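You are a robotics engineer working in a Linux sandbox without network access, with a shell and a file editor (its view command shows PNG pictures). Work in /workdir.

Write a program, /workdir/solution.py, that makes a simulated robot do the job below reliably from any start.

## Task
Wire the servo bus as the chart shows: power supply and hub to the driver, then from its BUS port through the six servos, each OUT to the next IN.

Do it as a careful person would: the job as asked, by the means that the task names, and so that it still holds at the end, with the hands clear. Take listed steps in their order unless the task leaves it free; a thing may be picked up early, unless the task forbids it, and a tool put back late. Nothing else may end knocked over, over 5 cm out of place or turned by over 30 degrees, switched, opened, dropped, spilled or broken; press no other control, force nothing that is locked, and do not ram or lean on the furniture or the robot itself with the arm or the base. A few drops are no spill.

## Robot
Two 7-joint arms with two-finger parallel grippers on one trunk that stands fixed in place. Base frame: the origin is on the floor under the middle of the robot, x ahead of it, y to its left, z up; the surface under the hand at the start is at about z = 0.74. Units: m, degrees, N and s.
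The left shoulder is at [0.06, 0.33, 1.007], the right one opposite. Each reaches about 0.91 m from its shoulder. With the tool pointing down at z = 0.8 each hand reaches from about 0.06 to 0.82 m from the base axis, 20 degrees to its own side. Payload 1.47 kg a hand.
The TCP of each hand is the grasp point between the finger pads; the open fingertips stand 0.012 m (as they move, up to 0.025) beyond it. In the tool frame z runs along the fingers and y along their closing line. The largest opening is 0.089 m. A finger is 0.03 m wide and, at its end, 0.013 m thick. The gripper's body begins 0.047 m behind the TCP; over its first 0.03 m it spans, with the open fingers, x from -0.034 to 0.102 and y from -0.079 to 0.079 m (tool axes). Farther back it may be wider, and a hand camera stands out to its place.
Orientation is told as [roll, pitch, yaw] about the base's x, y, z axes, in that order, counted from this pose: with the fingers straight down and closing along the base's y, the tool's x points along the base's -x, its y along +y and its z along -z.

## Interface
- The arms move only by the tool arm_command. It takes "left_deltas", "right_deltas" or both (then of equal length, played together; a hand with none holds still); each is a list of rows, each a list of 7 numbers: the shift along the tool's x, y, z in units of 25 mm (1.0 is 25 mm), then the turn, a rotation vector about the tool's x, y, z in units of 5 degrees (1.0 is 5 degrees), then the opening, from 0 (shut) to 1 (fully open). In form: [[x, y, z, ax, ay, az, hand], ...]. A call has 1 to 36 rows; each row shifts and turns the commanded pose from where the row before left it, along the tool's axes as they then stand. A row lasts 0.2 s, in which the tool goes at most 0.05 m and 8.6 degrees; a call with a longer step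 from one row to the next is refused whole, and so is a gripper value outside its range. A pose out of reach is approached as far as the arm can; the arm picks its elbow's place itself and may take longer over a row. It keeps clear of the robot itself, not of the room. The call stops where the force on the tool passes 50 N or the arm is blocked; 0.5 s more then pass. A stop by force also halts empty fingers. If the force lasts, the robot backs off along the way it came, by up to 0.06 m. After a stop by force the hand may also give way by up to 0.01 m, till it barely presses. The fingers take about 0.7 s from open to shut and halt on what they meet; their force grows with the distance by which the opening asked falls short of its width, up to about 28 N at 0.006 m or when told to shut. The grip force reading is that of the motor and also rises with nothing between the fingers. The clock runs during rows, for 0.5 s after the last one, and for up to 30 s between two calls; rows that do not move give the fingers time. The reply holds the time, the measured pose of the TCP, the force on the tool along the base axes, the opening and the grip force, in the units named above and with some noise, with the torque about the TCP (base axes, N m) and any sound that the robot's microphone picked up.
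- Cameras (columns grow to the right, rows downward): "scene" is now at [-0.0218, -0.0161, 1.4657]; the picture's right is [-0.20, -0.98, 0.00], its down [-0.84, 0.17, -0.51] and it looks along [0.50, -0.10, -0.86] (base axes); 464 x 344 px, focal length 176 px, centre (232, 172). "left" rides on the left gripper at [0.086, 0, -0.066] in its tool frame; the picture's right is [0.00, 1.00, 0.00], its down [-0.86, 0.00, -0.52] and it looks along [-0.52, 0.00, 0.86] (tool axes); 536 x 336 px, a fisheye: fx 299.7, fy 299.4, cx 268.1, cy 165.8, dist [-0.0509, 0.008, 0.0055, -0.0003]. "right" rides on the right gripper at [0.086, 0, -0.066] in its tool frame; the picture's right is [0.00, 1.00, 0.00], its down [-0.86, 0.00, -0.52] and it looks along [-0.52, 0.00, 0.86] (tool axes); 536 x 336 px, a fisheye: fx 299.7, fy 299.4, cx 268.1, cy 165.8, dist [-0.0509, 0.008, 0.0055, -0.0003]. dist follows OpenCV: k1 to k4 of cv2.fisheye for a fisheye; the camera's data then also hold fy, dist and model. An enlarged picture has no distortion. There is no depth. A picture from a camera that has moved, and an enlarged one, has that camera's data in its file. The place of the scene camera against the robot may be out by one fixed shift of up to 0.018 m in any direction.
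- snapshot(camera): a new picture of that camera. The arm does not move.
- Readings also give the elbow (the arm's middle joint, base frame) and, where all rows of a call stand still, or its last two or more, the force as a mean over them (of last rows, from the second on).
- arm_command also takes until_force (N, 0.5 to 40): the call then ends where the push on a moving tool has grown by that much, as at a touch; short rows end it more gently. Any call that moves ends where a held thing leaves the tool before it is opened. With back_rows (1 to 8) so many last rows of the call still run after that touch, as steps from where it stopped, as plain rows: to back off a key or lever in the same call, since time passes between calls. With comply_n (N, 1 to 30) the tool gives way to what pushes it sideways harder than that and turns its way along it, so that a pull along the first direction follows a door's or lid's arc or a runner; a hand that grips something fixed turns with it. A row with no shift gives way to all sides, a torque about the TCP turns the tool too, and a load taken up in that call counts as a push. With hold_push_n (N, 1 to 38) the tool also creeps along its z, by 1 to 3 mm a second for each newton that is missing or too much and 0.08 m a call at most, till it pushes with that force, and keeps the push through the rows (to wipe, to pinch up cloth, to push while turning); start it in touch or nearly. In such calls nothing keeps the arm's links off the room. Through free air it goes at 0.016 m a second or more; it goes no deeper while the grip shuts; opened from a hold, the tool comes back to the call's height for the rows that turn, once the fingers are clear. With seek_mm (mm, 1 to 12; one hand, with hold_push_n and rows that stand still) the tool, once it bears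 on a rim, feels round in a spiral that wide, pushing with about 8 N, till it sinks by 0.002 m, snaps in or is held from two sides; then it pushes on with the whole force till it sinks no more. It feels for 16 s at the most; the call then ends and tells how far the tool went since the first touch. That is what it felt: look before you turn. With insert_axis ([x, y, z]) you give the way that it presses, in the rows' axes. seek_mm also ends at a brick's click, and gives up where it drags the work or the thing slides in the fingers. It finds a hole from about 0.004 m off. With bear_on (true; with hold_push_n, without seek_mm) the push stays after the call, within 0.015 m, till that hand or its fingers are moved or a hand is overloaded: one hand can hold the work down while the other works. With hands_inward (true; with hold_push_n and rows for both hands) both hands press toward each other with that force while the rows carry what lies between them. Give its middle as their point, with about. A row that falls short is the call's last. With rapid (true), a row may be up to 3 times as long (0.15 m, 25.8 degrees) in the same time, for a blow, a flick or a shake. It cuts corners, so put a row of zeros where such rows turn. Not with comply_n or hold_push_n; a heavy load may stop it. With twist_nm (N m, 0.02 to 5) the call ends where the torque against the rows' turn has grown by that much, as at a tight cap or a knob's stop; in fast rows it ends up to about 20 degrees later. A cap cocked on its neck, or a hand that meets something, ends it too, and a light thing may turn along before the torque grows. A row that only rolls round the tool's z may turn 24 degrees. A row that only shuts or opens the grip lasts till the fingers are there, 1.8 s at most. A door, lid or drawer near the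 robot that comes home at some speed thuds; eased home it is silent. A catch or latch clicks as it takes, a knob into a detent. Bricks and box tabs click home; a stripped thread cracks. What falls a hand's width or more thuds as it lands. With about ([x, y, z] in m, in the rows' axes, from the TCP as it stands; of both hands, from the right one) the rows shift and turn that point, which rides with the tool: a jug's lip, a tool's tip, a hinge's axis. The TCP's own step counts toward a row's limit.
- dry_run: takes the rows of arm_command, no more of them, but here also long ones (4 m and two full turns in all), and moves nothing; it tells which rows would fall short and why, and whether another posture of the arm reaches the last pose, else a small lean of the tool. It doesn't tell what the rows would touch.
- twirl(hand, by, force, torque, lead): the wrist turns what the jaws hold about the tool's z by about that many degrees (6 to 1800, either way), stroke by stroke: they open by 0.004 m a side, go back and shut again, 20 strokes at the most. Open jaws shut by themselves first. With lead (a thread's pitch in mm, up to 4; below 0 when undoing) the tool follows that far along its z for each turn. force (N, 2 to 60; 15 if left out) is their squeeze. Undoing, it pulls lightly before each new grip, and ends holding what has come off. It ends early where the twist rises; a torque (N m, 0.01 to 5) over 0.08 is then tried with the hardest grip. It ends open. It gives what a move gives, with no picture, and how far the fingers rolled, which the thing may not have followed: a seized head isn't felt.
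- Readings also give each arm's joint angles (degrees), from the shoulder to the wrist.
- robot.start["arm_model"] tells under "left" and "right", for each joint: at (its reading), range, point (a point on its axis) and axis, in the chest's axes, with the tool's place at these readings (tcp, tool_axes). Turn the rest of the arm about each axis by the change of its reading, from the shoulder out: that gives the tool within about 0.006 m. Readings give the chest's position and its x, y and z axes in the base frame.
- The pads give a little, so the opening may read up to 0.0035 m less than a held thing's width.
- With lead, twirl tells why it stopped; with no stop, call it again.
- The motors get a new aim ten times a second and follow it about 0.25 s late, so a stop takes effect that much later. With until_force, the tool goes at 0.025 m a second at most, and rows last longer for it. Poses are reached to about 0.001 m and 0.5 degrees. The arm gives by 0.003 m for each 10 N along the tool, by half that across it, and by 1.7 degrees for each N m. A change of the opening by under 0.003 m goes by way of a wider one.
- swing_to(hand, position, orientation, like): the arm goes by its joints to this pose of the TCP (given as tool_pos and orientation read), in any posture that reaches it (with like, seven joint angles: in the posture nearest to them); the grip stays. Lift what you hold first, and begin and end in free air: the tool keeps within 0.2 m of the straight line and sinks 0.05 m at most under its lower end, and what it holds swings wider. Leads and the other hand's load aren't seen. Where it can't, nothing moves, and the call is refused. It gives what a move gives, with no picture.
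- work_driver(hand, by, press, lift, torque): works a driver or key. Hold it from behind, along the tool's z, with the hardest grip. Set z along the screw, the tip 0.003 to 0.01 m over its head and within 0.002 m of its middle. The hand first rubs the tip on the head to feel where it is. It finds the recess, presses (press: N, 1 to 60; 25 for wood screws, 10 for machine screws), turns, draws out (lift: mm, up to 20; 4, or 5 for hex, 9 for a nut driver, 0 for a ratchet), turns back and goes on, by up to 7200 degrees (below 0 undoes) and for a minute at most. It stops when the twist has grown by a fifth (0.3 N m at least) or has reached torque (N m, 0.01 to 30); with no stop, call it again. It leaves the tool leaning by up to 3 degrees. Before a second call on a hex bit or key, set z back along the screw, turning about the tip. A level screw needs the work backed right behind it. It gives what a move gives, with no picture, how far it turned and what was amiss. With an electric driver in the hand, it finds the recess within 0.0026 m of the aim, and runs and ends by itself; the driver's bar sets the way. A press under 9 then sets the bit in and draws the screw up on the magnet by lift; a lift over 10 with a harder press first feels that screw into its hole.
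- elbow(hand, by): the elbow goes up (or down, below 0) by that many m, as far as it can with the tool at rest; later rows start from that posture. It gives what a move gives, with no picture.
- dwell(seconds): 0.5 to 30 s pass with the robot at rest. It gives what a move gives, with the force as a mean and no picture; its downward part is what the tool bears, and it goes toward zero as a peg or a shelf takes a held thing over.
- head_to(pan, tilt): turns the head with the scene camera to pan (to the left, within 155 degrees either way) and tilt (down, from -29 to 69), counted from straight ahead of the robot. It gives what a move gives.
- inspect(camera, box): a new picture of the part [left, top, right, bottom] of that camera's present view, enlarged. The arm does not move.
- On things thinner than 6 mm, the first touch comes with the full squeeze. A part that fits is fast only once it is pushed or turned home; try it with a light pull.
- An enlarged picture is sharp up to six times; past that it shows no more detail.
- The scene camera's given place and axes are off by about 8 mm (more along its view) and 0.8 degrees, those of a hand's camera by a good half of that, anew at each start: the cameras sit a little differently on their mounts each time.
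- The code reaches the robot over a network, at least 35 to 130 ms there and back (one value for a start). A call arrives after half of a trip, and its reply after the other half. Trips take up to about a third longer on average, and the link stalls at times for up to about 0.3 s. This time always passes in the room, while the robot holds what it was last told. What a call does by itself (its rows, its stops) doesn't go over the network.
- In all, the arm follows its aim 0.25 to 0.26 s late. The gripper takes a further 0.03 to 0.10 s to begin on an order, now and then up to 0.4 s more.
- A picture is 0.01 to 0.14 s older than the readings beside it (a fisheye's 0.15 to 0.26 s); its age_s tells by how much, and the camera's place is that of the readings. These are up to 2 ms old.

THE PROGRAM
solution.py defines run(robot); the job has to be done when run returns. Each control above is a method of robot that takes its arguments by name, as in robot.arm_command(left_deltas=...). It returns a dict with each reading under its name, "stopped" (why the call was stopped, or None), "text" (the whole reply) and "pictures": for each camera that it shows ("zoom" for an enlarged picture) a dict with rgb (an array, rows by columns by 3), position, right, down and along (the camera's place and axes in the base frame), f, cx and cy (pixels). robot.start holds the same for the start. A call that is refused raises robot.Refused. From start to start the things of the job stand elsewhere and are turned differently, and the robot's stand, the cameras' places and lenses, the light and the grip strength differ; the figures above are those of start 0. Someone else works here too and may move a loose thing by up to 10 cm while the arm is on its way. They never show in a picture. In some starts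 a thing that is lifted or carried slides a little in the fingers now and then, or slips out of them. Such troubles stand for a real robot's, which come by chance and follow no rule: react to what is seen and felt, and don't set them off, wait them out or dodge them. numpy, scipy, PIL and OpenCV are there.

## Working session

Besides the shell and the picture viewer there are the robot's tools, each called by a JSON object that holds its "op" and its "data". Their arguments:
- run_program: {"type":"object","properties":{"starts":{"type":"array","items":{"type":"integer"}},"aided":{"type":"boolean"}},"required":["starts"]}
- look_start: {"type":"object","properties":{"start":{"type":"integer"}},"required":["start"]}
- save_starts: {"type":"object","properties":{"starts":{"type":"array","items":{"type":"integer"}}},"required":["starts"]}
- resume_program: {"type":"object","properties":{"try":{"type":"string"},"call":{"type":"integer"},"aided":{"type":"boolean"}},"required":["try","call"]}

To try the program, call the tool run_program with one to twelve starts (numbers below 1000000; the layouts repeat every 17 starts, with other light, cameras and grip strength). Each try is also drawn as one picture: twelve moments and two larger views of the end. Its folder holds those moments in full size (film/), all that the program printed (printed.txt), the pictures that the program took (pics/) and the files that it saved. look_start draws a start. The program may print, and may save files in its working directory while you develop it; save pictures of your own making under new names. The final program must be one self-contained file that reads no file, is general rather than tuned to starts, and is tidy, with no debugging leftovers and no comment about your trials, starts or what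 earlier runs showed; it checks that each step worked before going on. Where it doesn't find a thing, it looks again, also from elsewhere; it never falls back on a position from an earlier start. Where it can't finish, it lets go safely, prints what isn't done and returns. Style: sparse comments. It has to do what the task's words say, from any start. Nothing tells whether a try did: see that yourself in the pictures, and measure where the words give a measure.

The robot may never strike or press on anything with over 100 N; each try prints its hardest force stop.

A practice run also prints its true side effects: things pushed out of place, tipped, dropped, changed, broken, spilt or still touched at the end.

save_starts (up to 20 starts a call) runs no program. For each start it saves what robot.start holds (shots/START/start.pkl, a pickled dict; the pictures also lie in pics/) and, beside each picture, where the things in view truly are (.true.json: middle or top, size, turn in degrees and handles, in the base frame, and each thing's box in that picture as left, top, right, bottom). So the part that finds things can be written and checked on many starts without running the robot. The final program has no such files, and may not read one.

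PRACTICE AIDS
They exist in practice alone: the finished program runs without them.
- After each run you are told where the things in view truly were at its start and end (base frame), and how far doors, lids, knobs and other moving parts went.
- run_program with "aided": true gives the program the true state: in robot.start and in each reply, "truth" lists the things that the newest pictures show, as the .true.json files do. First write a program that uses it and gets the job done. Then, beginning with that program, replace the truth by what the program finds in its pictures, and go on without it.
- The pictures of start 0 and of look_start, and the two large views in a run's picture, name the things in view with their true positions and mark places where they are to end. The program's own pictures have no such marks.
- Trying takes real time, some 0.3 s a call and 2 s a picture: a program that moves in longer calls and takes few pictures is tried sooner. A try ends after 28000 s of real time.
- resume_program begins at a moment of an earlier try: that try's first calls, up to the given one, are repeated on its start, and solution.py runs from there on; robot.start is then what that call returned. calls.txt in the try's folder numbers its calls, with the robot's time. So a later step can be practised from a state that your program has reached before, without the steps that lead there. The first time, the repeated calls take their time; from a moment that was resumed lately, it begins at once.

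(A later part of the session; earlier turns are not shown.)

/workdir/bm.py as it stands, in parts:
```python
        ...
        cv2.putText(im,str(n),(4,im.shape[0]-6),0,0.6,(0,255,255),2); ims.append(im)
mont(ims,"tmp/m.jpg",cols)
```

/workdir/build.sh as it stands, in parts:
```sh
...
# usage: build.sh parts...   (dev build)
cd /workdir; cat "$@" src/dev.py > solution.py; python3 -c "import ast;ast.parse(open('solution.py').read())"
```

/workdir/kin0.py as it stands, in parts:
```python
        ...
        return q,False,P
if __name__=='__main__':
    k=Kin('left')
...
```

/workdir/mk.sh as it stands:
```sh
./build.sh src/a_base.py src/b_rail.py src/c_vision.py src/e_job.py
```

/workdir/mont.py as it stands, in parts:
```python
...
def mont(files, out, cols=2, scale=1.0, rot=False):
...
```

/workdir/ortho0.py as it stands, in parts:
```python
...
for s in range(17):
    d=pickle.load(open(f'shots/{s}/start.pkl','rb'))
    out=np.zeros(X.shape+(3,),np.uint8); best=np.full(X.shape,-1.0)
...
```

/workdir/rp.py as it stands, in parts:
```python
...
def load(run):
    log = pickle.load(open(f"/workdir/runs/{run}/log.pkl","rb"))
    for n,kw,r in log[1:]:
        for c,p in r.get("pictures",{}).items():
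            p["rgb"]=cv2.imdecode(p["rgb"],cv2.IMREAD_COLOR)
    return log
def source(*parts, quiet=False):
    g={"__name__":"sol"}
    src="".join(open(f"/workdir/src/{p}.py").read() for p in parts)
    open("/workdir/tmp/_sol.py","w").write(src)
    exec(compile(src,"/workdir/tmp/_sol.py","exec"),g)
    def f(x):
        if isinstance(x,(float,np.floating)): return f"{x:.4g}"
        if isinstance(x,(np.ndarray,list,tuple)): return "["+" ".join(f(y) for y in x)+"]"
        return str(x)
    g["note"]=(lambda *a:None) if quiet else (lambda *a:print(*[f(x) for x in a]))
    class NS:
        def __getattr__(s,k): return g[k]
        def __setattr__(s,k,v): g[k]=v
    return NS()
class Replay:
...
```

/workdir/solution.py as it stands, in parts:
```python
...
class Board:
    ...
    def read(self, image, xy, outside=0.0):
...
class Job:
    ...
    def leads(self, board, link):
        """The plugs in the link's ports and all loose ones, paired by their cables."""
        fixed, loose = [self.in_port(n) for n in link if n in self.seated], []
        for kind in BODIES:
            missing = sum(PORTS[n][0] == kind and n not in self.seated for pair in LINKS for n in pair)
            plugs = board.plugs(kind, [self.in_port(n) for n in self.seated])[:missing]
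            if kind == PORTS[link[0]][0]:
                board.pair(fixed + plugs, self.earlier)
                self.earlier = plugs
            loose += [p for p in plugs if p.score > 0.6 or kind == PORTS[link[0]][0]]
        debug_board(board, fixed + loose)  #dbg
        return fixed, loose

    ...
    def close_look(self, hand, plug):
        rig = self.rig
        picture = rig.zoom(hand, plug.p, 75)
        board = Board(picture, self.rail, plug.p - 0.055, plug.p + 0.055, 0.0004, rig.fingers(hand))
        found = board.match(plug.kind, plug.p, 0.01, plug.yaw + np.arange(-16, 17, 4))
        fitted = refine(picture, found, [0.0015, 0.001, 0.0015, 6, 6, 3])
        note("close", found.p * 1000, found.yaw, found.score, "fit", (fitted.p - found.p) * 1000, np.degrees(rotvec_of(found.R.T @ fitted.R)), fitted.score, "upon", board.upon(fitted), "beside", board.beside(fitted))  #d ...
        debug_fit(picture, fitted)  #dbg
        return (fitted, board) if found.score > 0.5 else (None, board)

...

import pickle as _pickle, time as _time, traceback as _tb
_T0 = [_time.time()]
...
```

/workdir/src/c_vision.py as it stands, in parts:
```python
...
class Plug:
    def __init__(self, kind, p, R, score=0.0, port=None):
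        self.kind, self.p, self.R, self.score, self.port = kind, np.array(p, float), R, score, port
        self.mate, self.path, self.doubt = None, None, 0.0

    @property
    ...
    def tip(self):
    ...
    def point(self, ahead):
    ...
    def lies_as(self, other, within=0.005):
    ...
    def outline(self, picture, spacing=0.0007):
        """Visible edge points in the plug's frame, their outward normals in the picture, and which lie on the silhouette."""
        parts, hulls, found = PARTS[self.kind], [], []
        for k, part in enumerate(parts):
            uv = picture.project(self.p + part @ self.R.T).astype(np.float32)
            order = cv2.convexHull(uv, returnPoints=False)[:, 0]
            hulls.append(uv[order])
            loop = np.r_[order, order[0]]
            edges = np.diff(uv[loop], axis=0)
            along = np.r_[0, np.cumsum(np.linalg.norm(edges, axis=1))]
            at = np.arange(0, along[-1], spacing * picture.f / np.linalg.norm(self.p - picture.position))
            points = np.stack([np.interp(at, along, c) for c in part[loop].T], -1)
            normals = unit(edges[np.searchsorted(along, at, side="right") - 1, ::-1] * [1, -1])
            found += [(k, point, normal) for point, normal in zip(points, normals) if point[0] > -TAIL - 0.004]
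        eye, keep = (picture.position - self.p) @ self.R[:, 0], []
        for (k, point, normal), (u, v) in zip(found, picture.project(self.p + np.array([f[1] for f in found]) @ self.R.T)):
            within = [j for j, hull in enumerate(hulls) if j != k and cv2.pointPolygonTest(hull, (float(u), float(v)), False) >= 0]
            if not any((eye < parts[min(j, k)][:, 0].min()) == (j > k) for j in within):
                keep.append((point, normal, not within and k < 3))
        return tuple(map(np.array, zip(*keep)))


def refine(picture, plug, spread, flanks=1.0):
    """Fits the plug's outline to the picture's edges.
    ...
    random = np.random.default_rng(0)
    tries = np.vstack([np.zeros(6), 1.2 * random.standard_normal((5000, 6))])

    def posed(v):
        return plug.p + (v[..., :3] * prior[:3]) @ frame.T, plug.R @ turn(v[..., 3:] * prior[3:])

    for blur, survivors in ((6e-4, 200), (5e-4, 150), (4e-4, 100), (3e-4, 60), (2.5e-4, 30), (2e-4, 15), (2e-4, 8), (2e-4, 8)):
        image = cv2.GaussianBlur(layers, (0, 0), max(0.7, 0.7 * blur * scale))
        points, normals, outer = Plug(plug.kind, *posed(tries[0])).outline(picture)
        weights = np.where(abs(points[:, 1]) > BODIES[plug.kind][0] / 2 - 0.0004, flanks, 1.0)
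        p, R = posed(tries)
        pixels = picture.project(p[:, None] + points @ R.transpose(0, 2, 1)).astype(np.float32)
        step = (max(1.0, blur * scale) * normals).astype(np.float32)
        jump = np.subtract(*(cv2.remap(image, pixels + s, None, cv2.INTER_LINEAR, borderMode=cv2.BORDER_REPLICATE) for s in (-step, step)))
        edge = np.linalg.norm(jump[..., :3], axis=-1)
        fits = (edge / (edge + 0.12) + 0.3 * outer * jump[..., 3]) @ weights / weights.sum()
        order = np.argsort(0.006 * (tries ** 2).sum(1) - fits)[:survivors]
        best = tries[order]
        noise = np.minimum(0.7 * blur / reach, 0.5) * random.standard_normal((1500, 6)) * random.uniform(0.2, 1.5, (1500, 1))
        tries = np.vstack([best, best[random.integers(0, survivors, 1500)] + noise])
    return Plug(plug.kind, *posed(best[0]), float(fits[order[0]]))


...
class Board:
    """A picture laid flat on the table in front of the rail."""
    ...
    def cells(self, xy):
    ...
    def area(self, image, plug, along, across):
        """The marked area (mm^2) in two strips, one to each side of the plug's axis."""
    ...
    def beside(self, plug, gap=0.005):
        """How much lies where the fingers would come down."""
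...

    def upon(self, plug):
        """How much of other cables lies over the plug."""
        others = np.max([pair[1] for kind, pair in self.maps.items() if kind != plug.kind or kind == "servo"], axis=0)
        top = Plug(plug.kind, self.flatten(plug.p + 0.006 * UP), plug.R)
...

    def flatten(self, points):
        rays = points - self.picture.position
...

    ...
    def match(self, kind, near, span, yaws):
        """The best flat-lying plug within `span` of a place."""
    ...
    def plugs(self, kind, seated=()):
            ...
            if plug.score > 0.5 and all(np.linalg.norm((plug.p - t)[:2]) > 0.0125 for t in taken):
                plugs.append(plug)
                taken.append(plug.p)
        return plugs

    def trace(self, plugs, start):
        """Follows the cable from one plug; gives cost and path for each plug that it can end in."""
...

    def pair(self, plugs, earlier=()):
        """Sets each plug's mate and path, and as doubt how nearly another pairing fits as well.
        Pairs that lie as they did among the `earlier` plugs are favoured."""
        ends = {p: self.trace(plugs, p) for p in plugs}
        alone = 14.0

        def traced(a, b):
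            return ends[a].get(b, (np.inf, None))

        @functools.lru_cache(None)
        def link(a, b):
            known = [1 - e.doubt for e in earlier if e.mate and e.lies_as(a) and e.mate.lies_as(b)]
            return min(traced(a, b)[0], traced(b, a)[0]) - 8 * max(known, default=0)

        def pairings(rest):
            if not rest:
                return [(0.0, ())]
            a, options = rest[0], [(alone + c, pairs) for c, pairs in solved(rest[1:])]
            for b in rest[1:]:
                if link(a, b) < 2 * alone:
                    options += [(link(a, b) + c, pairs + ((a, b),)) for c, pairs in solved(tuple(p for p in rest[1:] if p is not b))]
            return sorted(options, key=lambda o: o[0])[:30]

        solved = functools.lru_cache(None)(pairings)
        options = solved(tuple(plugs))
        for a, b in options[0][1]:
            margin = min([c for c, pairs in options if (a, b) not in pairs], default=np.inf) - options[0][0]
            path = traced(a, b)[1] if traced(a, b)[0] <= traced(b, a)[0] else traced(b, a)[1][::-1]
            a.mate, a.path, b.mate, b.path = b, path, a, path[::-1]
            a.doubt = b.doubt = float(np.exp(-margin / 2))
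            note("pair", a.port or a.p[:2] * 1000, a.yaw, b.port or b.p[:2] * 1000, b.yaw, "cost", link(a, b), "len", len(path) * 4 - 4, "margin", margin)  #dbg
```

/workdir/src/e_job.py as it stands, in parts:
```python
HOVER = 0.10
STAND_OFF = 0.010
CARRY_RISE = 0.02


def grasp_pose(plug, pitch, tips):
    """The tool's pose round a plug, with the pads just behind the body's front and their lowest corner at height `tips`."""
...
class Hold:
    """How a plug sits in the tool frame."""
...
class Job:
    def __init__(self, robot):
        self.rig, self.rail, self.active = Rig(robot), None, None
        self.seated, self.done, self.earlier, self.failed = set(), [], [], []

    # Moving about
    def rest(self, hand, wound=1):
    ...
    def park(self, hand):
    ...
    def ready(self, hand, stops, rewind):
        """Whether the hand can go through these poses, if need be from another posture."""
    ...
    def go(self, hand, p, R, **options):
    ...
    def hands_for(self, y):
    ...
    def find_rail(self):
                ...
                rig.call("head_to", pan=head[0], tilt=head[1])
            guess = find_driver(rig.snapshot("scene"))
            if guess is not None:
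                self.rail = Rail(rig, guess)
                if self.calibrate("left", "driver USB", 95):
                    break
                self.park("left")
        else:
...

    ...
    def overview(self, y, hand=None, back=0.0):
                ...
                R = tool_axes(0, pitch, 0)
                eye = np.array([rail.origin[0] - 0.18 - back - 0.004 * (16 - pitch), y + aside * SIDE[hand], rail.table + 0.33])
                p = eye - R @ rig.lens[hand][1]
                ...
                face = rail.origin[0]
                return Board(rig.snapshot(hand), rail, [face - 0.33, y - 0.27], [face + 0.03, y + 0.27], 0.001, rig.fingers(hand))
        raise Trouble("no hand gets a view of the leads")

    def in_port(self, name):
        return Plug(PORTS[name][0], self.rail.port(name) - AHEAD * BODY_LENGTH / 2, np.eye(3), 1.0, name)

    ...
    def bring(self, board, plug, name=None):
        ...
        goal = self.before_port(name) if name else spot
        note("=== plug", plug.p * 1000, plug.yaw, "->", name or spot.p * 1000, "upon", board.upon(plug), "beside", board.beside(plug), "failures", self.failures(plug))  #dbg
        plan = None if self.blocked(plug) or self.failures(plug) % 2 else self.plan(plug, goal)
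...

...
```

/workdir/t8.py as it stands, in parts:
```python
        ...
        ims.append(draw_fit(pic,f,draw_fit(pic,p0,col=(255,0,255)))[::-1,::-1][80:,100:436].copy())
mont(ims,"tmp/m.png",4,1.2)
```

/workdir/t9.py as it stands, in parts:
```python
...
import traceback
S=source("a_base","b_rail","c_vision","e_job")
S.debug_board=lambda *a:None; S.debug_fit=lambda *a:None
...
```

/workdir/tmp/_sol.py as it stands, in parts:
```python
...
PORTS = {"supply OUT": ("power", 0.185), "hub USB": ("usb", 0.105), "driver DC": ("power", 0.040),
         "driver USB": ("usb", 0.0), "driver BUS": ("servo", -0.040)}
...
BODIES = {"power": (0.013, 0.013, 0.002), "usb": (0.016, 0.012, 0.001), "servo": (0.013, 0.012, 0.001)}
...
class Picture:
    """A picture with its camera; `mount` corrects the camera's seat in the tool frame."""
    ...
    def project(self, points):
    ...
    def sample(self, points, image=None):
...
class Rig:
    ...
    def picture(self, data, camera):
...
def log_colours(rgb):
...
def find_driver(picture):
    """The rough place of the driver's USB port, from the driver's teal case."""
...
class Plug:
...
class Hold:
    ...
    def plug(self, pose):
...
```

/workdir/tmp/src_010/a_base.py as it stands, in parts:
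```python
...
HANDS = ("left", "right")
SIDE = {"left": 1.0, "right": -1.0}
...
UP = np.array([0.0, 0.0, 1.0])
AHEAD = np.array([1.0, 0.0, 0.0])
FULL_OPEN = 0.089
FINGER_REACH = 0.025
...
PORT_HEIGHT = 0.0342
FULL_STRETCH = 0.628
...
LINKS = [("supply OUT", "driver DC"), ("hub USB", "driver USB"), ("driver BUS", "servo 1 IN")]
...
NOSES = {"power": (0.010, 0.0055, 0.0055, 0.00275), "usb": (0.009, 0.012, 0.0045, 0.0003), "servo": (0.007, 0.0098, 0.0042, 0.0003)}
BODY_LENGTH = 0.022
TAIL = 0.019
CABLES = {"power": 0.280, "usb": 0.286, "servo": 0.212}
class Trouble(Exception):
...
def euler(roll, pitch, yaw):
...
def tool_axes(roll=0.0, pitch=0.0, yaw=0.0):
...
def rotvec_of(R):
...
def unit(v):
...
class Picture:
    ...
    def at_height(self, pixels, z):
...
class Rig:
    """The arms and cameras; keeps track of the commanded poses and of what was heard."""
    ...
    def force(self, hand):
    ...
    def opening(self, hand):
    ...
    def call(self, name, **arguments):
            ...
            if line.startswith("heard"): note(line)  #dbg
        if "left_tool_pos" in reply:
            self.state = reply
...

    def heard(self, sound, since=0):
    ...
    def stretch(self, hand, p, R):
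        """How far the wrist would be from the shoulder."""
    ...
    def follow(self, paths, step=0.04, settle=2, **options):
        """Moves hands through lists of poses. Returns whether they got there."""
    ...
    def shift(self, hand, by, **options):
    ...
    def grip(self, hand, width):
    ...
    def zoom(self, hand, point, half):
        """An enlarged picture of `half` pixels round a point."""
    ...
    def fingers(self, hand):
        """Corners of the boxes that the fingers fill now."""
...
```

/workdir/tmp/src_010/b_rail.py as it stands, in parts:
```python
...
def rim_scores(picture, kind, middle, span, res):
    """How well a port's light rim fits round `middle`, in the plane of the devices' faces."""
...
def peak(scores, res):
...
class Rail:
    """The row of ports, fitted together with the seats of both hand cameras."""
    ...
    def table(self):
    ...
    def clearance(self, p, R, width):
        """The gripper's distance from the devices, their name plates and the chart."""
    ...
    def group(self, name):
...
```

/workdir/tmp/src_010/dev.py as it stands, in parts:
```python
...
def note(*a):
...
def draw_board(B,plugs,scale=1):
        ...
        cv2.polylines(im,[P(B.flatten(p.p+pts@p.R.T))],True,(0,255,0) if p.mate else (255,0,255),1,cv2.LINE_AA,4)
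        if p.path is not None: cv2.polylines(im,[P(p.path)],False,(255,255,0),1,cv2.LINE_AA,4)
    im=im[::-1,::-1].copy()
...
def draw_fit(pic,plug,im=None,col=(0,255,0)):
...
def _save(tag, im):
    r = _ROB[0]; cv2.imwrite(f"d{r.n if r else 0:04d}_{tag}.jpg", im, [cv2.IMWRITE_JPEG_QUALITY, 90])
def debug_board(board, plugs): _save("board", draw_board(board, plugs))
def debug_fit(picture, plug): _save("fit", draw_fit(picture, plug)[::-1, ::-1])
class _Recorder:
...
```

```bash
cd /workdir && cat > t10.py <<'EOF'
from rp import *
from mont import mont
import json,glob
S=source("a_base","b_rail","c_vision",quiet=True)
ims=[]
for s in range(17):
    st=pickle.load(open(f"shots/{s}/start.pkl","rb"))
    g=S.find_driver(S.Picture(st["pictures"]["scene"]))
    things={}
    for f in glob.glob(f"shots/{s}/pics/*.true.json"):
        for t in json.load(open(f))["things"]:
            if "plug" in t["name"]: things[(t["name"],tuple(t["centre"]))]=t
    im=np.full((200,520,3),255,np.uint8)
    if g is not None:
        P=lambda x,y:(int(160-(y-g[1])*600),int(10+(g[0]-x)*600))
        for a,b in S.LINKS:
            ya,yb=S.PORTS[a][1],S.PORTS[b][1]; D={"power":.145,"usb":.165,"servo":.125}[S.PORTS[a][0]]
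            t=np.linspace(0,np.pi,20)
            pts=[P(g[0]-0.03-(D-0.03)*np.sin(u)**0.7 if np.sin(u)>0 else g[0]-0.03,g[1]+(ya+yb)/2+(ya-yb)/2*np.cos(u)) for u in t]
            cv2.polylines(im,[np.array([P(g[0],g[1]+ya)]+pts+[P(g[0],g[1]+yb)])],False,(180,180,180),1)
        cv2.line(im,P(g[0]-0.29,1),P(g[0]-0.29,-1),(0,0,0),1)
        for t in things.values():
            col={"power":(0,0,0),"usb":(255,0,0),"servo":(0,0,255)}[t["name"].split()[0]]
            yaw=np.radians(t["yaw"]+90); d=np.array([np.cos(yaw),np.sin(yaw)]); c=np.array(t["centre"][:2])
            L=0.13 if t["name"].startswith("servo") else 0.165
            cv2.line(im,P(*(c+0.02*d)),P(*(c-0.018*d)),col,7); cv2.line(im,P(*c),P(*(c-L*d)),col,1)
    cv2.putText(im,f"{s} "+("" if g is None else f"{g[0]:.2f} {g[1]:.2f}"),(380,195),0,0.5,(0,120,0),1); im[:,-1]=0; im[-1]=0
    ims.append(im)
mont(ims,"tmp/m.png",3)
EOF
python3 t10.py
```

```text
(no output)
```

View /workdir/tmp/m.png

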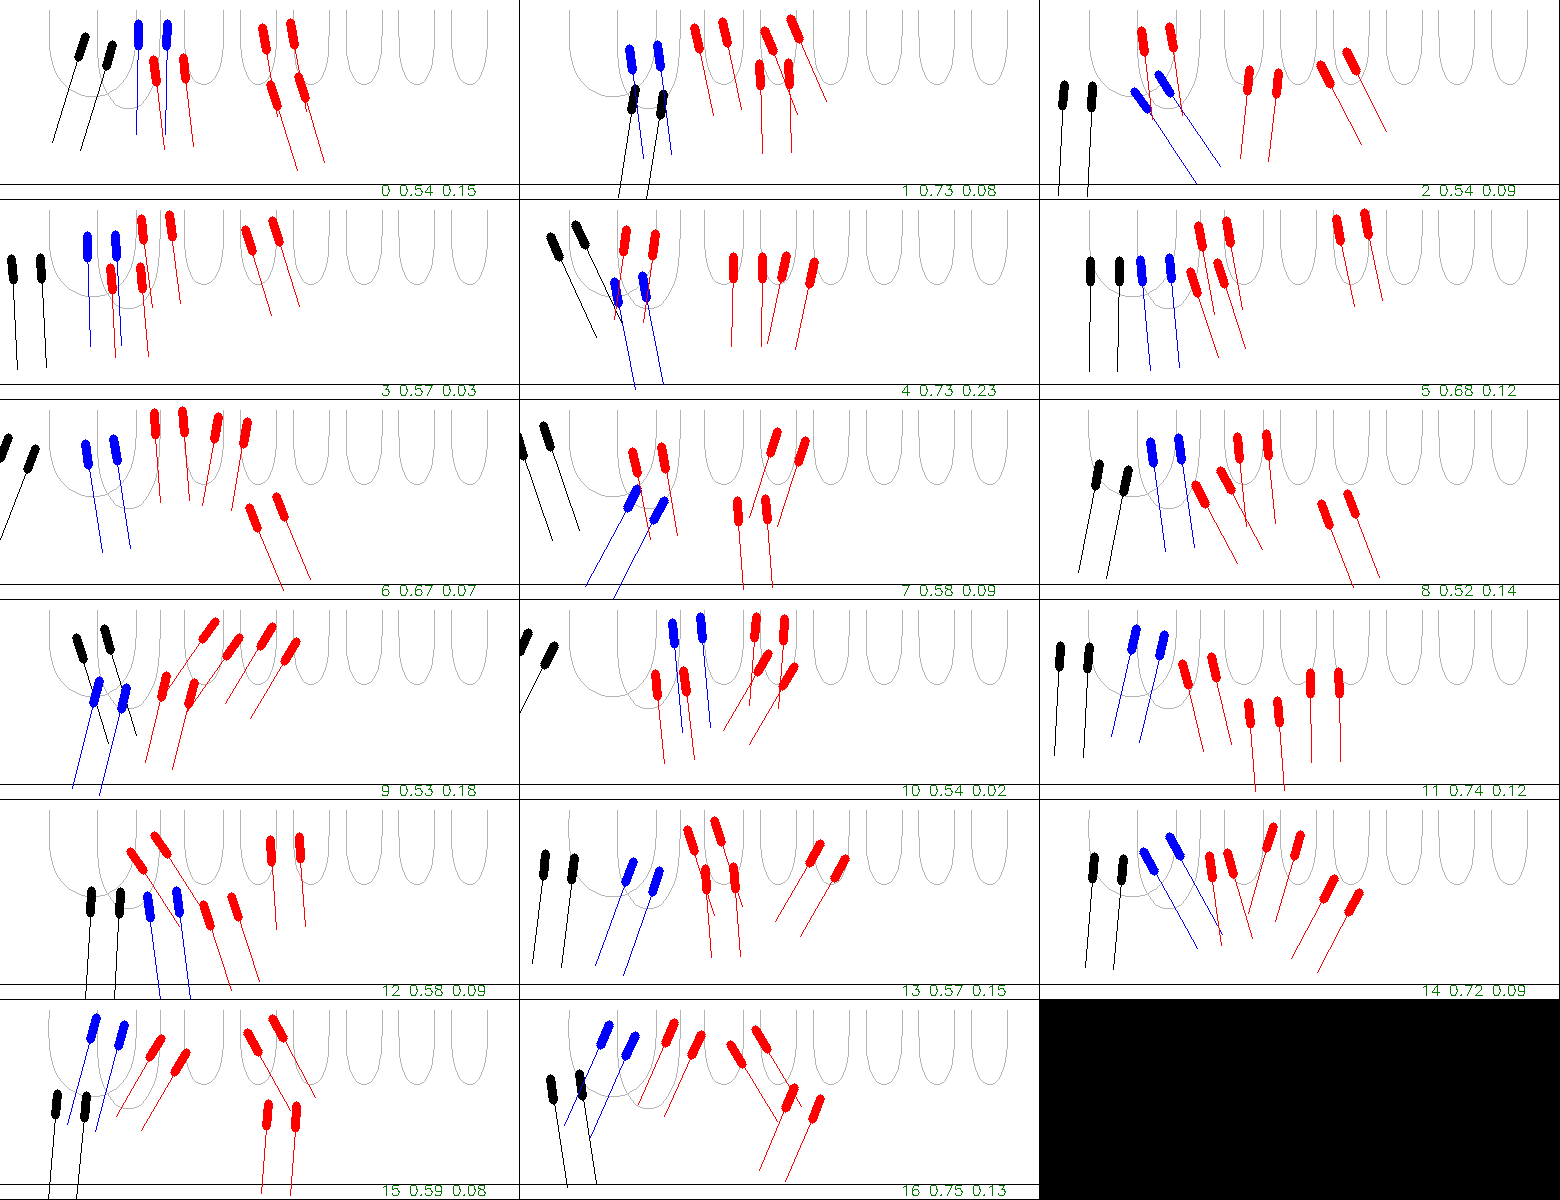

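```bash
cd /workdir && cat > col.py <<'EOF'
"""col.py run : replay a run with its own solution.py, collect (call, picture, plug) of fits and boards"""
import sys,pickle,os
from rp import *
def collect(run):
    g={"__name__":"sol"}
    src=open(f"/workdir/runs/{run}/solution.py").read()
    src=src[:src.index("import pickle as _pickle")]
    exec(compile(src,"sol","exec"),g)
    log=load(run); R=Replay(log); fits=[]; boards=[]
    def n(): return sum("refused" not in l[2] for l in log[1:R.i+1])
    pk=lambda pic:(pic.data,pic.position,pic.axes)
    g["note"]=lambda *a:None
    g["debug_fit"]=lambda pic,p:fits.append((n(),pk(pic),p.kind,p.p,p.R,p.score))
    g["debug_board"]=lambda *a,**k:None
    g["print"]=lambda *a:None
    g["run"](R)
    return fits
if __name__=="__main__":
    for run in sys.argv[1:]:
        pickle.dump(collect(run),open(f"/workdir/tmp/fits_{run}.pkl","wb"))
EOF
(python3 col.py 011_start1 011_start0 & python3 col.py 011_start2 011_start4; wait); python3 - <<'EOF'
import pickle
f=pickle.load(open('/workdir/tmp/fits_011_start1.pkl','rb'))
print(len(f), f[0][1][0]['rgb'].shape, f[1][1][0]['rgb'].shape, f[0][1][0]['f'])
EOF
```

```text
44 (536, 536, 3) (536, 536, 3) 1015.1
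```

```bash
cd /workdir && cat > t11.py <<'EOF'
from rp import *
from mont import mont
S=source("a_base","b_rail","c_vision",quiet=True)
def pic(pk):
    p=S.Picture(pk[0]); p.position,p.axes=pk[1],pk[2]; return p
def covered(picture, plug):
    w,h,_=S.BODIES[plug.kind]
    x,y=np.mgrid[-0.009:0.0091:0.0005,-1:1.01:0.1]
    top=np.stack([x,y*(w/2-0.0018),0*x+h/2],-1)
    colours=picture.sample(plug.p+top@plug.R.T,S.log_colours(cv2.GaussianBlur(picture.rgb,(0,0),1.0)))[0].reshape(-1,3)
    off=colours-np.median(colours,0); light=off.mean(1); tint=np.linalg.norm(off-light[:,None],axis=1)
    return [float(np.mean(tint>t)) for t in (0.2,0.3)]+[float(np.mean(abs(light)>t)) for t in (0.5,0.8)]
rows=[]
for s in (0,1,2,4):
    for n,pk,kind,p,R,score in pickle.load(open(f"tmp/fits_011_start{s}.pkl","rb")):
        P=pic(pk); pl=S.Plug(kind,p,R); c=covered(P,pl)
        rows.append((c[0]+c[2],s,n,kind,c,score,P,pl))
rows.sort(key=lambda r:-r[0]); ims=[]
for r in rows[:32]:
    u,v=r[6].project(r[7].p); sc=r[6].f/np.linalg.norm(r[7].p-r[6].position)*0.03
    im=cv2.resize(cv2.getRectSubPix(np.ascontiguousarray(r[6].rgb[...,::-1]),(int(2*sc),)*2,(float(u),float(v))),(200,200),interpolation=cv2.INTER_AREA)[::-1,::-1].copy()
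    cv2.putText(im,f"{r[1]}:{r[2]} s{r[5]:.2f}",(2,12),0,0.45,(0,255,255),1); cv2.putText(im," ".join(f"{c*100:.0f}" for c in r[4]),(2,195),0,0.5,(0,255,255),1); ims.append(im)
mont(ims,"tmp/m.jpg",8); print(len(rows))
EOF
python3 t11.py
```

```text
121
```

View /workdir/tmp/m.jpg

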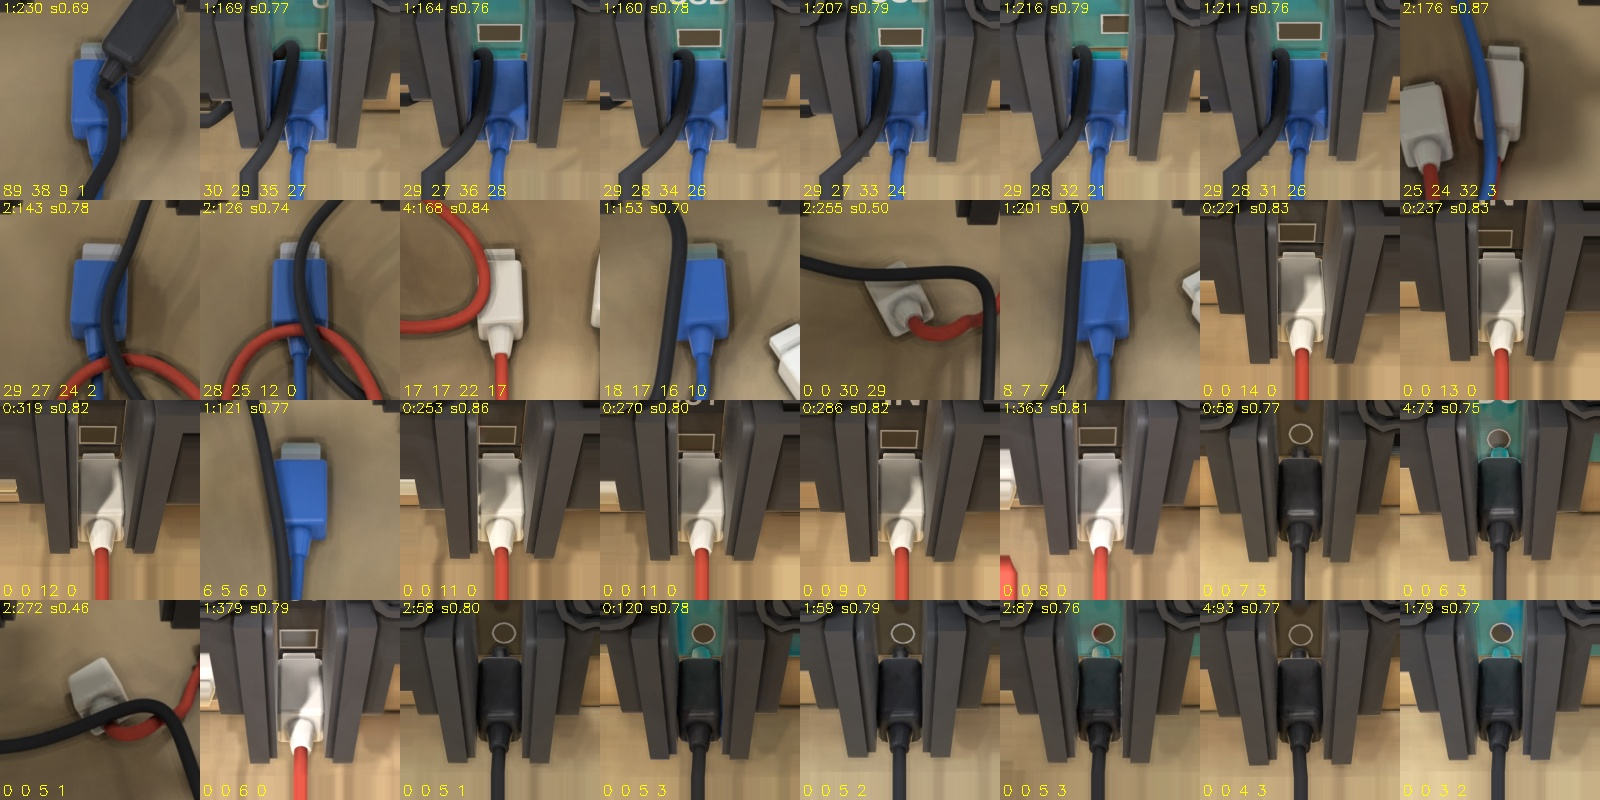

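```bash
cd /workdir && cp -r src tmp/src_011 && python3 - <<'EOF'
s=open('src/c_vision.py').read()
s=s.replace('''        self.mate, self.path, self.doubt = None, None, 0.0
''','''        self.mate, self.path, self.reverse, self.doubt, self.side = None, None, None, 0.0, 1
''')
s=s.replace('''found += [(k, point, normal) for point, normal in zip(points, normals) if point[0] > -TAIL - 0.004]''',
'''found += [(k, point, normal) for point, normal in zip(points, normals) if point[0] > -TAIL - 0.004 and (k or not self.port)]''')
s=s.replace('''Plug(plug.kind, *posed(tries[0])).outline(picture)''','''Plug(plug.kind, *posed(tries[0]), port=plug.port).outline(picture)''')
s=s.replace('''    return Plug(plug.kind, *posed(best[0]), float(fits[order[0]]))
''','''    return Plug(plug.kind, *posed(best[0]), float(fits[order[0]]), plug.port)


def covered(picture, plug):
    """The share of the plug's top that something else hides."""
    width, height, _ = BODIES[plug.kind]
    x, y = np.mgrid[-0.017:0.0091:0.0005, -1:1.01:0.1]
    body = x > -0.0095
    top = np.stack([x, y * np.where(body, width / 2 - 0.0018, 0.0012), np.where(x > -0.011, height / 2, 0.003)], -1)
    colours = picture.sample(plug.p + top @ plug.R.T, log_colours(cv2.GaussianBlur(picture.rgb, (0, 0), 1.0)))[0]
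    off = colours - np.median(colours[body], axis=0)
    light = off.mean(2)
    return float(np.mean((np.linalg.norm(off - light[..., None], axis=2) > 0.27) | (light < -0.85)))
''')
a=s.index("    def upon(self, plug):"); b=s.index("    def flatten(self, points):")
s=s[:a]+'''    def outside(self, outlines):
        """Each cell's distance from these outlines, negative within them."""
        mask = np.ones(self.seen.shape, np.uint8)
        for outline in outlines:
            cv2.fillConvexPoly(mask, cv2.convexHull(self.cells(outline)[:, ::-1].astype(np.int32)), 0)
        return np.subtract(*(cv2.distanceTransform(m, cv2.DIST_L2, 5).clip(0, 999) for m in (mask, 1 - mask))) * self.res

'''+s[b:]
s=s.replace('''                plugs.append(plug)
                taken.append(plug.p)
''','''                reverse = self.match(kind, plug.p, 0.004, plug.yaw + np.arange(172, 189, 4))
                plug.reverse = reverse if reverse.score > plug.score - 0.09 else None
                plugs.append(plug)
                taken.append(plug.p)
''')
a=s.index("    def pair(self, plugs, earlier=()):")
s=s[:a]+'''    def pair(self, plugs, earlier=()):
        """Sets each plug's mate, path and side, and as doubt how nearly another pairing fits as well.
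        Pairs that lie as they did among the `earlier` plugs are favoured."""
        readings = {p: [p] + [p.reverse] * bool(p.reverse) for p in plugs}
        every = [r for p in plugs for r in readings[p]]
        ends, alone = {r: self.trace(every, r) for r in every}, 15.0

        @functools.lru_cache(None)
        def link(first, second):
            options = [(np.inf,)]
            for a, b in itertools.product(readings[first], readings[second]):
                known = max([1 - e.doubt for e in earlier if e.mate and e.lies_as(a) and e.mate.lies_as(b)], default=0)
                extra = 30 * (first.score - a.score + second.score - b.score) - 8 * known
                options += [(ends[x][y][0] + extra, a, b, ends[x][y][1][::way]) for x, y, way in ((a, b, 1), (b, a, -1)) if y in ends[x]]
            return min(options, key=lambda o: o[0])

        @functools.lru_cache(None)
        def pairings(rest):
            if not rest:
                return [(0.0, ())]
            a, options = rest[0], [(alone + c, pairs) for c, pairs in pairings(rest[1:])]
            for b in rest[1:]:
                if link(a, b)[0] < 2 * alone:
                    options += [(link(a, b)[0] + c, pairs + ((a, b),)) for c, pairs in pairings(tuple(p for p in rest[1:] if p is not b))]
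            return sorted(options, key=lambda o: o[0])[:30]

        options = pairings(tuple(plugs))
        for a, b in options[0][1]:
            margin = min([c for c, pairs in options if (a, b) not in pairs], default=np.inf) - options[0][0]
            cost, read_a, read_b, path = link(a, b)
            a.p, a.R, b.p, b.R = read_a.p, read_a.R, read_b.p, read_b.R
            steps = np.diff(path, axis=0)
            headings = np.degrees(np.unwrap(np.arctan2(steps[:, 1], steps[:, 0])))
            a.side = 1 if headings[-1] - headings[0] + a.yaw - b.yaw > 0 else -1
            a.mate, a.path, b.mate, b.path, b.side = b, path, a, path[::-1], -a.side
            a.doubt = b.doubt = float(np.exp(-margin / 2))
            note("pair", a.port or a.p[:2] * 1000, a.yaw, b.port or b.p[:2] * 1000, b.yaw, "cost", cost, "len", len(path) * 4 - 4, "margin", margin)  #dbg
'''
open('src/c_vision.py','w').write(s)

open('src/d_layout.py','w').write('''

LOOP_DEPTHS = {"power": 0.145, "usb": 0.165, "servo": 0.125}


def relu(x):
    return np.maximum(x, 0)


def kind_of(link):
    return PORTS[link[0]][0]


class Bench:
    """What is known of the wiring so far."""

    def __init__(self, rail):
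        self.rail, self.seated, self.loops, self.tried = rail, set(), {}, []

    def wired(self):
        return [link for link in LINKS if self.seated.issuperset(link)]

    def in_port(self, name):
        return Plug(PORTS[name][0], self.rail.port(name) - AHEAD * BODY_LENGTH / 2, np.eye(3), 1.0, name)

    def middle(self, link):
        return float(np.mean([self.rail.port(n)[1] for n in link]))

    def loop(self, link):
        """The outline of the link's lead: as seen, or else as it is likely to hang."""
        a, b = (self.rail.port(n)[:2] for n in link)
        if link in self.loops and link in self.wired():
            return np.vstack([a, b, self.loops[link]])
        t = np.linspace(0.01, np.pi - 0.01, 20)[:, None]
        return np.vstack([a, b, (a + b) / 2 + (a - b) / 2 * np.cos(t) - [1, 0] * (0.03 + (LOOP_DEPTHS[kind_of(link)] - 0.03) * np.sin(t) ** 0.7)])

    def overhang(self, plug, names, length=0.036):
        """The distance from the fingers round this plug to what stands `length` out of these ports."""
        if not names:
            return np.inf
        points = np.array([self.rail.port(n) - d * AHEAD for n in names for d in np.linspace(0, length, 12)])
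        x, y, _ = ((points - plug.p) @ euler(0, 0, plug.yaw)).T
        return float(np.hypot(relu(abs(x + 0.007) - 0.015), relu(abs(y) - 0.033)).min() - 0.007)

    def blocked(self, plug):
        return self.overhang(plug, self.seated) < 0.001

    def tries(self, plug):
        return sum(plug.kind == t.kind and plug.lies_as(t, 0.008) for t in self.tried)


class Survey:
    """What one overview shows, and which move is best on it."""

    def __init__(self, bench, board, links, earlier):
        self.bench, self.board, self.face = bench, board, bench.rail.origin[0]
        self.fixed = {n: bench.in_port(n) for link in links for n in link if n in bench.seated}
        self.loose = []
        for kind in BODIES:
            missing = sum(n not in bench.seated for link in LINKS for n in link if kind_of(link) == kind)
            plugs = board.plugs(kind, [bench.in_port(n) for n in bench.seated])[:missing] if missing else []
            ends = [p for p in self.fixed.values() if p.kind == kind] + plugs
            board.pair(ends, earlier)
            if kind != "servo" and len(ends) == 2 and not ends[0].mate and min(p.score for p in ends) > 0.56:
                for a, b in (ends, ends[::-1]):
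                    a.mate, a.side = b, 1 if a.p[1] > b.p[1] else -1
            self.loose += [p for p in plugs if p.mate or p.score > 0.62]
        for link in links:
            if self.joined(link) and len(self.fixed[link[0]].path) > 30:
                bench.loops[link] = self.raised(self.fixed[link[0]])
        self.wired = board.outside([bench.loop(link) for link in bench.wired()])
        spots = board.grid[::12, ::12, :2].reshape(-1, 2)
        depth, along = self.face - spots[:, 0], spots[:, 1] - bench.rail.origin[1]
        self.spots = spots[(depth > 0.04) & (depth < 0.21) & (along < 0.3) & (along > -0.66)]
        debug_board(self)  #dbg

    def joined(self, link):
        return all(n in self.fixed for n in link) and self.fixed[link[0]].mate is self.fixed[link[1]]

    def raised(self, plug):
        """A wired lead's path, allowing for how high it hangs."""
        eye, sag = self.board.picture.position, 0.008 if plug.kind == "servo" else 0.028
        rise = PORT_HEIGHT - 0.006 - sag * np.sin(np.linspace(0, np.pi, len(plug.path)))[:, None] ** 2
        return plug.path + (eye[:2] - plug.path) * rise / (eye[2] - self.board.z)

    def margin(self, plug, field):
        return float(self.board.read(field, np.array([plug.point(x) for x in (-0.022, -0.008, 0.006, 0.018)]), 1.0).min())

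    def trapped(self, plug):
        """Whether the plug cannot be lifted without taking a plugged-in cable along."""
        if self.bench.blocked(plug) or self.margin(plug, self.wired) < 0.008:
            return True
        hanging = [self.raised(p)[:len(p.path) - 15] for p in self.fixed.values() if p.mate and not p.mate.port]
        return any(np.linalg.norm(path - plug.point(x)[:2], axis=1).min() < 0.011 for path in hanging for x in (-0.018, -0.005, 0.008))

    def intruders(self, link, lead=()):
        zone = self.board.outside([self.bench.loop(link)])
        return [p for p in self.loose if p not in lead and (self.margin(p, zone) < 0.02 or self.bench.overhang(p, link, 0.045) < 0.002)]

    def awkward(self, plug):
        return (0.04 * self.trapped(plug) + 0.02 * self.bench.tries(plug) + 0.0001 * min(self.board.beside(plug), 150)
                + 0.1 * min(covered(self.board.picture, plug), 0.2))

    def lead_for(self, link):
        """The loose plugs that are to go into this link's ports, the left one first."""
        bench = self.bench
        for name in link:
            if name in bench.seated:
                mate = self.fixed[name].mate
                return (mate,) if mate and not mate.port else None
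        inside, options = self.intruders(link), []
        for plug in self.loose:
            if plug.kind == kind_of(link) and plug.mate and not plug.mate.port and plug.side > 0:
                lead = (plug, plug.mate)
                way = np.mean([np.linalg.norm(p.p - bench.in_port(n).p) for p, n in zip(lead, link)])
                left = (plug.p[1] + plug.mate.p[1]) / 2 - bench.middle(link)
                cost = 0.2 * way - 0.25 * min(left, 0.05) + 0.1 * plug.doubt + sum(self.awkward(p) - 0.03 * (p in inside) for p in lead)
                options.append((cost, lead))
        return min(options, key=lambda o: o[0])[1] if options else None

    def first_plug(self, lead, link):
        """The plug and port to begin with, such that the other plug stays free; None if the lead lies badly for both."""
        options = []
        for (plug, name), mate in zip(zip(lead, link), lead[::-1]):
            port = self.bench.in_port(name).p
            apart = np.linalg.norm((mate.p - port)[:2])
            place = port + (mate.p - port) * min(1, (0.62 * CABLES[plug.kind] + 0.02) / apart)
            place[0] += 0.15 * relu(min(port[0] - plug.p[0], port[0] - place[0]))
            after = Plug(plug.kind, place, mate.R)
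            if (plug.side * (port[1] - place[1]) > 0.02 and self.bench.overhang(after, [name]) > 0.002
                    and self.margin(after, self.wired) > (0.02 if plug.side > 0 else 0.055)):
                crowd = relu(0.05 - self.board.read(self.room(plug), place[None] - [0, 0.02 * plug.side, 0], 1.0)[0])
                options.append((self.awkward(plug) + 0.5 * crowd + 0.005 * (plug.side < 0), plug, name))
        return min(options, key=lambda o: o[0])[1:] if options else None

    def room(self, plug):
        """Each cell's distance from everything but this plug's lead."""
        board = self.board
        clutter = (((board.clutter > 0.4) | ~board.seen) & (board.grid[..., 0] > self.face - 0.275)).astype(np.uint8)
        for p in filter(None, (plug, plug.mate)):
            for line, width in ((board.flatten(np.array([p.point(-TAIL), p.tip])), 20), (p.path, 9)):
                cv2.polylines(clutter, [board.cells(line)[:, ::-1].astype(np.int32)], False, 0, width)
        return cv2.distanceTransform(1 - clutter, cv2.DIST_L2, 3) * board.res

    def spot_costs(self, plug, links):
        """What it costs to lay the plug at each spot, which should be clear of these links' loops."""
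        read, spots, room = self.board.read, self.spots, self.room(plug)
        zone = self.board.outside([self.bench.loop(link) for link in links])
        travel = np.linalg.norm(spots - plug.p[:2], axis=1)
        way = plug.p[:2] + np.linspace(0.1, 1, 40)[:, None, None] * (spots - plug.p[:2])
        behind = spots - np.linspace(0.03, 0.11, 12)[:, None, None] * [1, 0]
        clear = np.minimum(read(zone, spots + [0.018, 0], 1.0), read(zone, spots - [0.02, 0], 1.0))
        return (0.003 + 0.04 * travel + relu(0.03 - read(room, spots - [0.005, 0])) + 0.02 * (read(room, behind) < 0.006).mean(0)
                + 0.4 * travel * (read(room, way) < 0.005).mean(0) + 5 * relu(np.where(spots[:, 0] > self.face - 0.08, 0.05, 0.03) - clear))

    def lying_at(self, plug, spot):
        return Plug(plug.kind, np.r_[spot, self.bench.rail.table + BODIES[plug.kind][1] / 2], np.eye(3))

    def free_spot(self, plug):
        costs = self.spot_costs(plug, self.bench.wired()) + (self.spots[:, 0] > self.face - 0.075)
        if plug.mate:
            apart = self.spots - plug.mate.p[:2]
            costs += relu(np.linalg.norm(apart, axis=1) - 0.65 * CABLES[plug.kind]) + relu(0.045 - plug.side * apart[:, 1])
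        return self.lying_at(plug, self.spots[costs.argmin()])

    def staging_spot(self, plug, link):
        """Where the lead's right plug should lie while its left one is plugged in."""
        x, y = self.spots.T
        far = np.linalg.norm(self.spots - plug.p[:2], axis=1) > 0.12
        costs = (self.spot_costs(plug, self.bench.wired()) + 0.3 * abs(y - self.bench.rail.port(link[1])[1] + 0.015) + (x > self.face - 0.08)
                 + 0.5 * far * relu(x - self.face + 0.165) + relu(y - plug.mate.p[1] + 0.045))
        return self.lying_at(plug, self.spots[costs.argmin()])

    def clearing_move(self, plug, link, inside):
        """The cost of laying this plug's lead clear of the link's loop, and the plug and spot to begin with."""
        bench = self.bench
        later = [other for other in LINKS[LINKS.index(link) + 1:] if kind_of(other) == plug.kind] or [link]
        links = bench.wired() + LINKS[:max(LINKS.index(later[0]), LINKS.index(link) + 1)]
        lead = sorted([plug] + [plug.mate] * bool(plug.mate and not plug.mate.port), key=lambda p: -p.side)
        places, costs = [], []
        for p in lead:
            goal = bench.middle(later[0]) - 0.025 + 0.024 * p.side
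            places.append(np.vstack([p.p[:2], self.spots]))
            costs.append(np.r_[1.0 * (p in inside), self.spot_costs(p, links)] + 0.03 * abs(places[-1][:, 1] - goal))
        if len(lead) == 1:
            k = 1 + costs[0][1:].argmin()
            return costs[0][k] + 0.03 + self.awkward(plug), plug, self.lying_at(plug, places[0][k])
        apart = places[0][:, None] - places[1]
        total = (costs[0][:, None] + costs[1] + 5 * relu(0.042 - apart[..., 1]) + 0.05 * relu(apart[..., 1] - 0.06) + 0.03 * abs(apart[..., 0])
                 + 5 * relu(np.linalg.norm(apart, axis=2) - 0.55 * CABLES[plug.kind]))
        total[0, 0] = np.inf
        i, j = np.unravel_index(total.argmin(), total.shape)
        moves = [(min(apart[a, b, 1], 0.05) - self.awkward(lead[n]), lead[n], places[n][k]) for n, k, a, b in ((0, i, i, 0), (1, j, 0, j)) if k]
        _, first, spot = max(moves, key=lambda m: m[0])
        return total[i, j] + self.awkward(first), first, self.lying_at(first, spot)

    def towing_moves(self, plug):
        """Pieces of the plug's cable that can be pinched, the best first, each with the pull that frees the plug."""
        board, bench, path, options = self.board, self.bench, plug.path, []
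        lengths = np.linalg.norm(self.spots - plug.p[:2], axis=1)
        costs = self.spot_costs(plug, bench.wired()) + (lengths < 0.04) + (self.spots[:, 0] > self.face - 0.075)
        for i in range(3, min(len(path) - 3, 36)):
            away = unit(path[i + 3] - path[i - 3])
            if away @ plug.R[:2, 0] > 0.4:
                break
            R = euler(0, 0, (np.degrees(np.arctan2(away[1], away[0])) + 90) % 180 - 90)
            piece = Plug(plug.kind, np.r_[path[i], board.z] + 0.007 * R[:, 0], R)
            pulls = self.spots - plug.p[:2]
            total = costs + (0.01 + 0.002 * i) * (1 - unit(pulls) @ away) + relu(self.face - 0.28 - path[i, 0] - pulls[:, 0])
            crowd = board.area(board.clutter, piece, (-0.024, 0.010), (0.0045, 0.018))
            cost = 0.0002 * crowd + 0.0005 * i + 0.00005 * abs(piece.yaw) + 0.03 * bench.tries(piece) + 3 * relu(0.02 - self.margin(piece, self.wired))
            if not bench.blocked(piece):
                options.append((cost + total.min(), piece, pulls[total.argmin()]))
        return [o[1:] for o in sorted(options, key=lambda o: o[0])]
''')

s=open('src/e_job.py').read()
head=s[:s.index("    def in_port(self, name):")]
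head=head.replace('''        self.rig, self.rail, self.active = Rig(robot), None, None
        self.seated, self.done, self.earlier, self.failed = set(), [], [], []
''','''        self.rig, self.rail, self.bench, self.active = Rig(robot), None, None, None
        self.view, self.earlier, self.sounds_known = None, [], 0
''')
head=head.replace('''                self.rail = Rail(rig, guess)
''','''                self.rail = Rail(rig, guess)
                self.bench = Bench(self.rail)
''')
head=head.replace("rail.origin[0] - 0.18 - back - 0.004 * (16 - pitch), y + aside * SIDE[hand], rail.table + 0.33]","rail.origin[0] - 0.215 - back - 0.004 * (16 - pitch), y + aside * SIDE[hand], rail.table + 0.355]")
head=head.replace("[face - 0.33, y - 0.27]","[face - 0.36, y - 0.27]")
tail='''    def survey(self, link, y=None, back=0.0):
        """Looks at the leads before this link's ports, or elsewhere along the rail; traces the link before it too."""
        links = LINKS[max(LINKS.index(link) - 1, 0):LINKS.index(link) + 2]
        view = Survey(self.bench, self.overview(self.bench.middle(link) if y is None else y, back=back), links, self.earlier)
        self.earlier = view.loose
        return view

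    # Handling a plug

    def carry_route(self, start, hold, goal, height):
        level = self.rail.table + height
        p, R = hold.pose(goal.tip, goal.yaw)
        return [(start[0] + UP * (level - hold.plug(start).p[2]), start[1]), (p + UP * (level - goal.tip[2]), R), (p, R)]

    def before_port(self, name):
        plug = self.bench.in_port(name)
        return Plug(plug.kind, plug.p - (NOSES[plug.kind][0] + STAND_OFF) * AHEAD, plug.R, port=name)

    def plan(self, plug, goal):
        """A hand and a pitch with which the plug can be taken and brought to the goal."""
        rig, rail, options = self.rig, self.rail, []
        for hand in self.hands_for((plug.p[1] + 2 * goal.p[1]) / 3):
            for pitch in (0, -4, -8, -12, -16):
                p, R = grasp_pose(plug, pitch, plug.p[2] - 0.003)
                hold = Hold(plug, (p, R))
                stops = [(np.r_[p[:2], rail.table + HOVER], R), (p, R), *self.carry_route((p, R), hold, goal, HIGH_CARRY)]
                if goal.port:
                    stops.append(hold.pose(rail.port(goal.port) + 0.012 * AHEAD))
                if max(rig.stretch(hand, *s) for s in stops) < FULL_STRETCH and min(rail.clearance(*s, 0.022) for s in stops[:3]) > 0.0005:
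                    options.append((hand, pitch, stops))
                    break
        options.sort(key=lambda o: o[1] < -8)
        for rewind in (False, True):
            for hand, pitch, stops in options:
                if self.ready(hand, stops, rewind):
                    return hand, pitch
        return None

    def close_look(self, hand, plug):
        rig = self.rig
        picture = rig.zoom(hand, plug.p, 75)
        board = Board(picture, self.rail, plug.p - 0.055, plug.p + 0.055, 0.0004, rig.fingers(hand))
        found = board.match(plug.kind, plug.p, 0.01, plug.yaw + np.arange(-16, 17, 4))
        fitted = refine(picture, found, [0.0015, 0.001, 0.0015, 6, 6, 3])
        note("close", found.p * 1000, found.yaw, found.score, "fit", (fitted.p - found.p) * 1000, np.degrees(rotvec_of(found.R.T @ fitted.R)), fitted.score, "covered", covered(picture, fitted), "beside", board.beside(fitted))  #dbg
        debug_fit(picture, fitted)  #dbg
        return (fitted, board) if found.score > 0.5 else (None, board)

    def grip_plug(self, hand, plug, p, R, slack):
        """Comes down round the plug and shuts the fingers. Returns how it sits in the hand."""
        rig = self.rig
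        rig.follow({hand: [(np.r_[p[:2], self.rail.table + HOVER - 0.01], R), (np.r_[p[:2], self.rail.table + 0.075], R)]}, settle=0)
        rig.move(hand, p, R, step=0.005, until_force=3.5)
        if rig.pose(hand)[0][2] - p[2] > slack:
            return None
        if rig.state["stopped"]:
            rig.shift(hand, 0.001 * UP)
        rig.grip(hand, 0.0)
        if not self.holding(hand, plug.kind):
            rig.grip(hand, min(rig.opening(hand) + 0.006, 0.03))
            return None
        p, R = rig.pose(hand)
        level = Plug(plug.kind, plug.p - R[:, 1] * (R[:, 1] @ (plug.p - p)), euler(0, plug.tilt, rig.state[hand + "_orientation"][2]))
        return Hold(level, (p, R))

    def take(self, hand, plug, pitch):
        """Looks at a loose plug from close by and grips it, with no other cable between the fingers."""
        rig, rail = self.rig, self.rail
        rig.width[hand] = 0.026
        p, R = grasp_pose(plug, pitch, rail.table)
        if not self.go(hand, np.r_[p[:2], rail.table + HOVER], R, settle=3):
            return None
        plug, board = self.close_look(hand, plug)
        if plug is None or self.bench.blocked(plug) or (covered(board.picture, plug) > 0.035 and self.bench.tries(plug) < 2):
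            return None
        plug.R = plug.R @ euler(0, -2.5, 0)
        gap = next((g for g in (0.005, 0.0035, 0.0025) if board.beside(plug, g) < 8), None)
        rig.width[hand], tips = BODIES[plug.kind][0] + 2 * (gap or 0.0035), 0.003 if gap else 0.0048
        p, R = grasp_pose(plug, pitch + (max(plug.tilt, -12) if plug.tilt < -6 else 0), rail.table + tips)
        hold = self.grip_plug(hand, plug, p, R, 0.0075 - tips)
        if hold and gap != 0.005:
            rig.shift(hand, 0.016 * UP, step=0.005, until_force=4)
            hold, good, _ = self.check_hold(hand, hold)
            if not good:
                self.set_down(hand)
                return None
        return hold

    def holding(self, hand, kind):
        return -0.0025 < self.rig.opening(hand) - BODIES[kind][0] < 0.0015

    def carry(self, hand, hold, goal, height=HIGH_CARRY):
        """Brings the plug to the goal, or until its cable catches on something."""
        rig = self.rig
        *across, last = self.carry_route(rig.aim[hand], hold, goal, height)
        if not rig.follow({hand: across}, step=0.005, settle=0, until_force=4):
            return False
        return rig.move(hand, *last, step=0.005, settle=3, until_force=4) or not goal.port

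    def check_hold(self, hand, hold):
        """How the plug really sits in the hand, and whether it is held alone."""
        rig = self.rig
        expected = hold.plug(rig.pose(hand))
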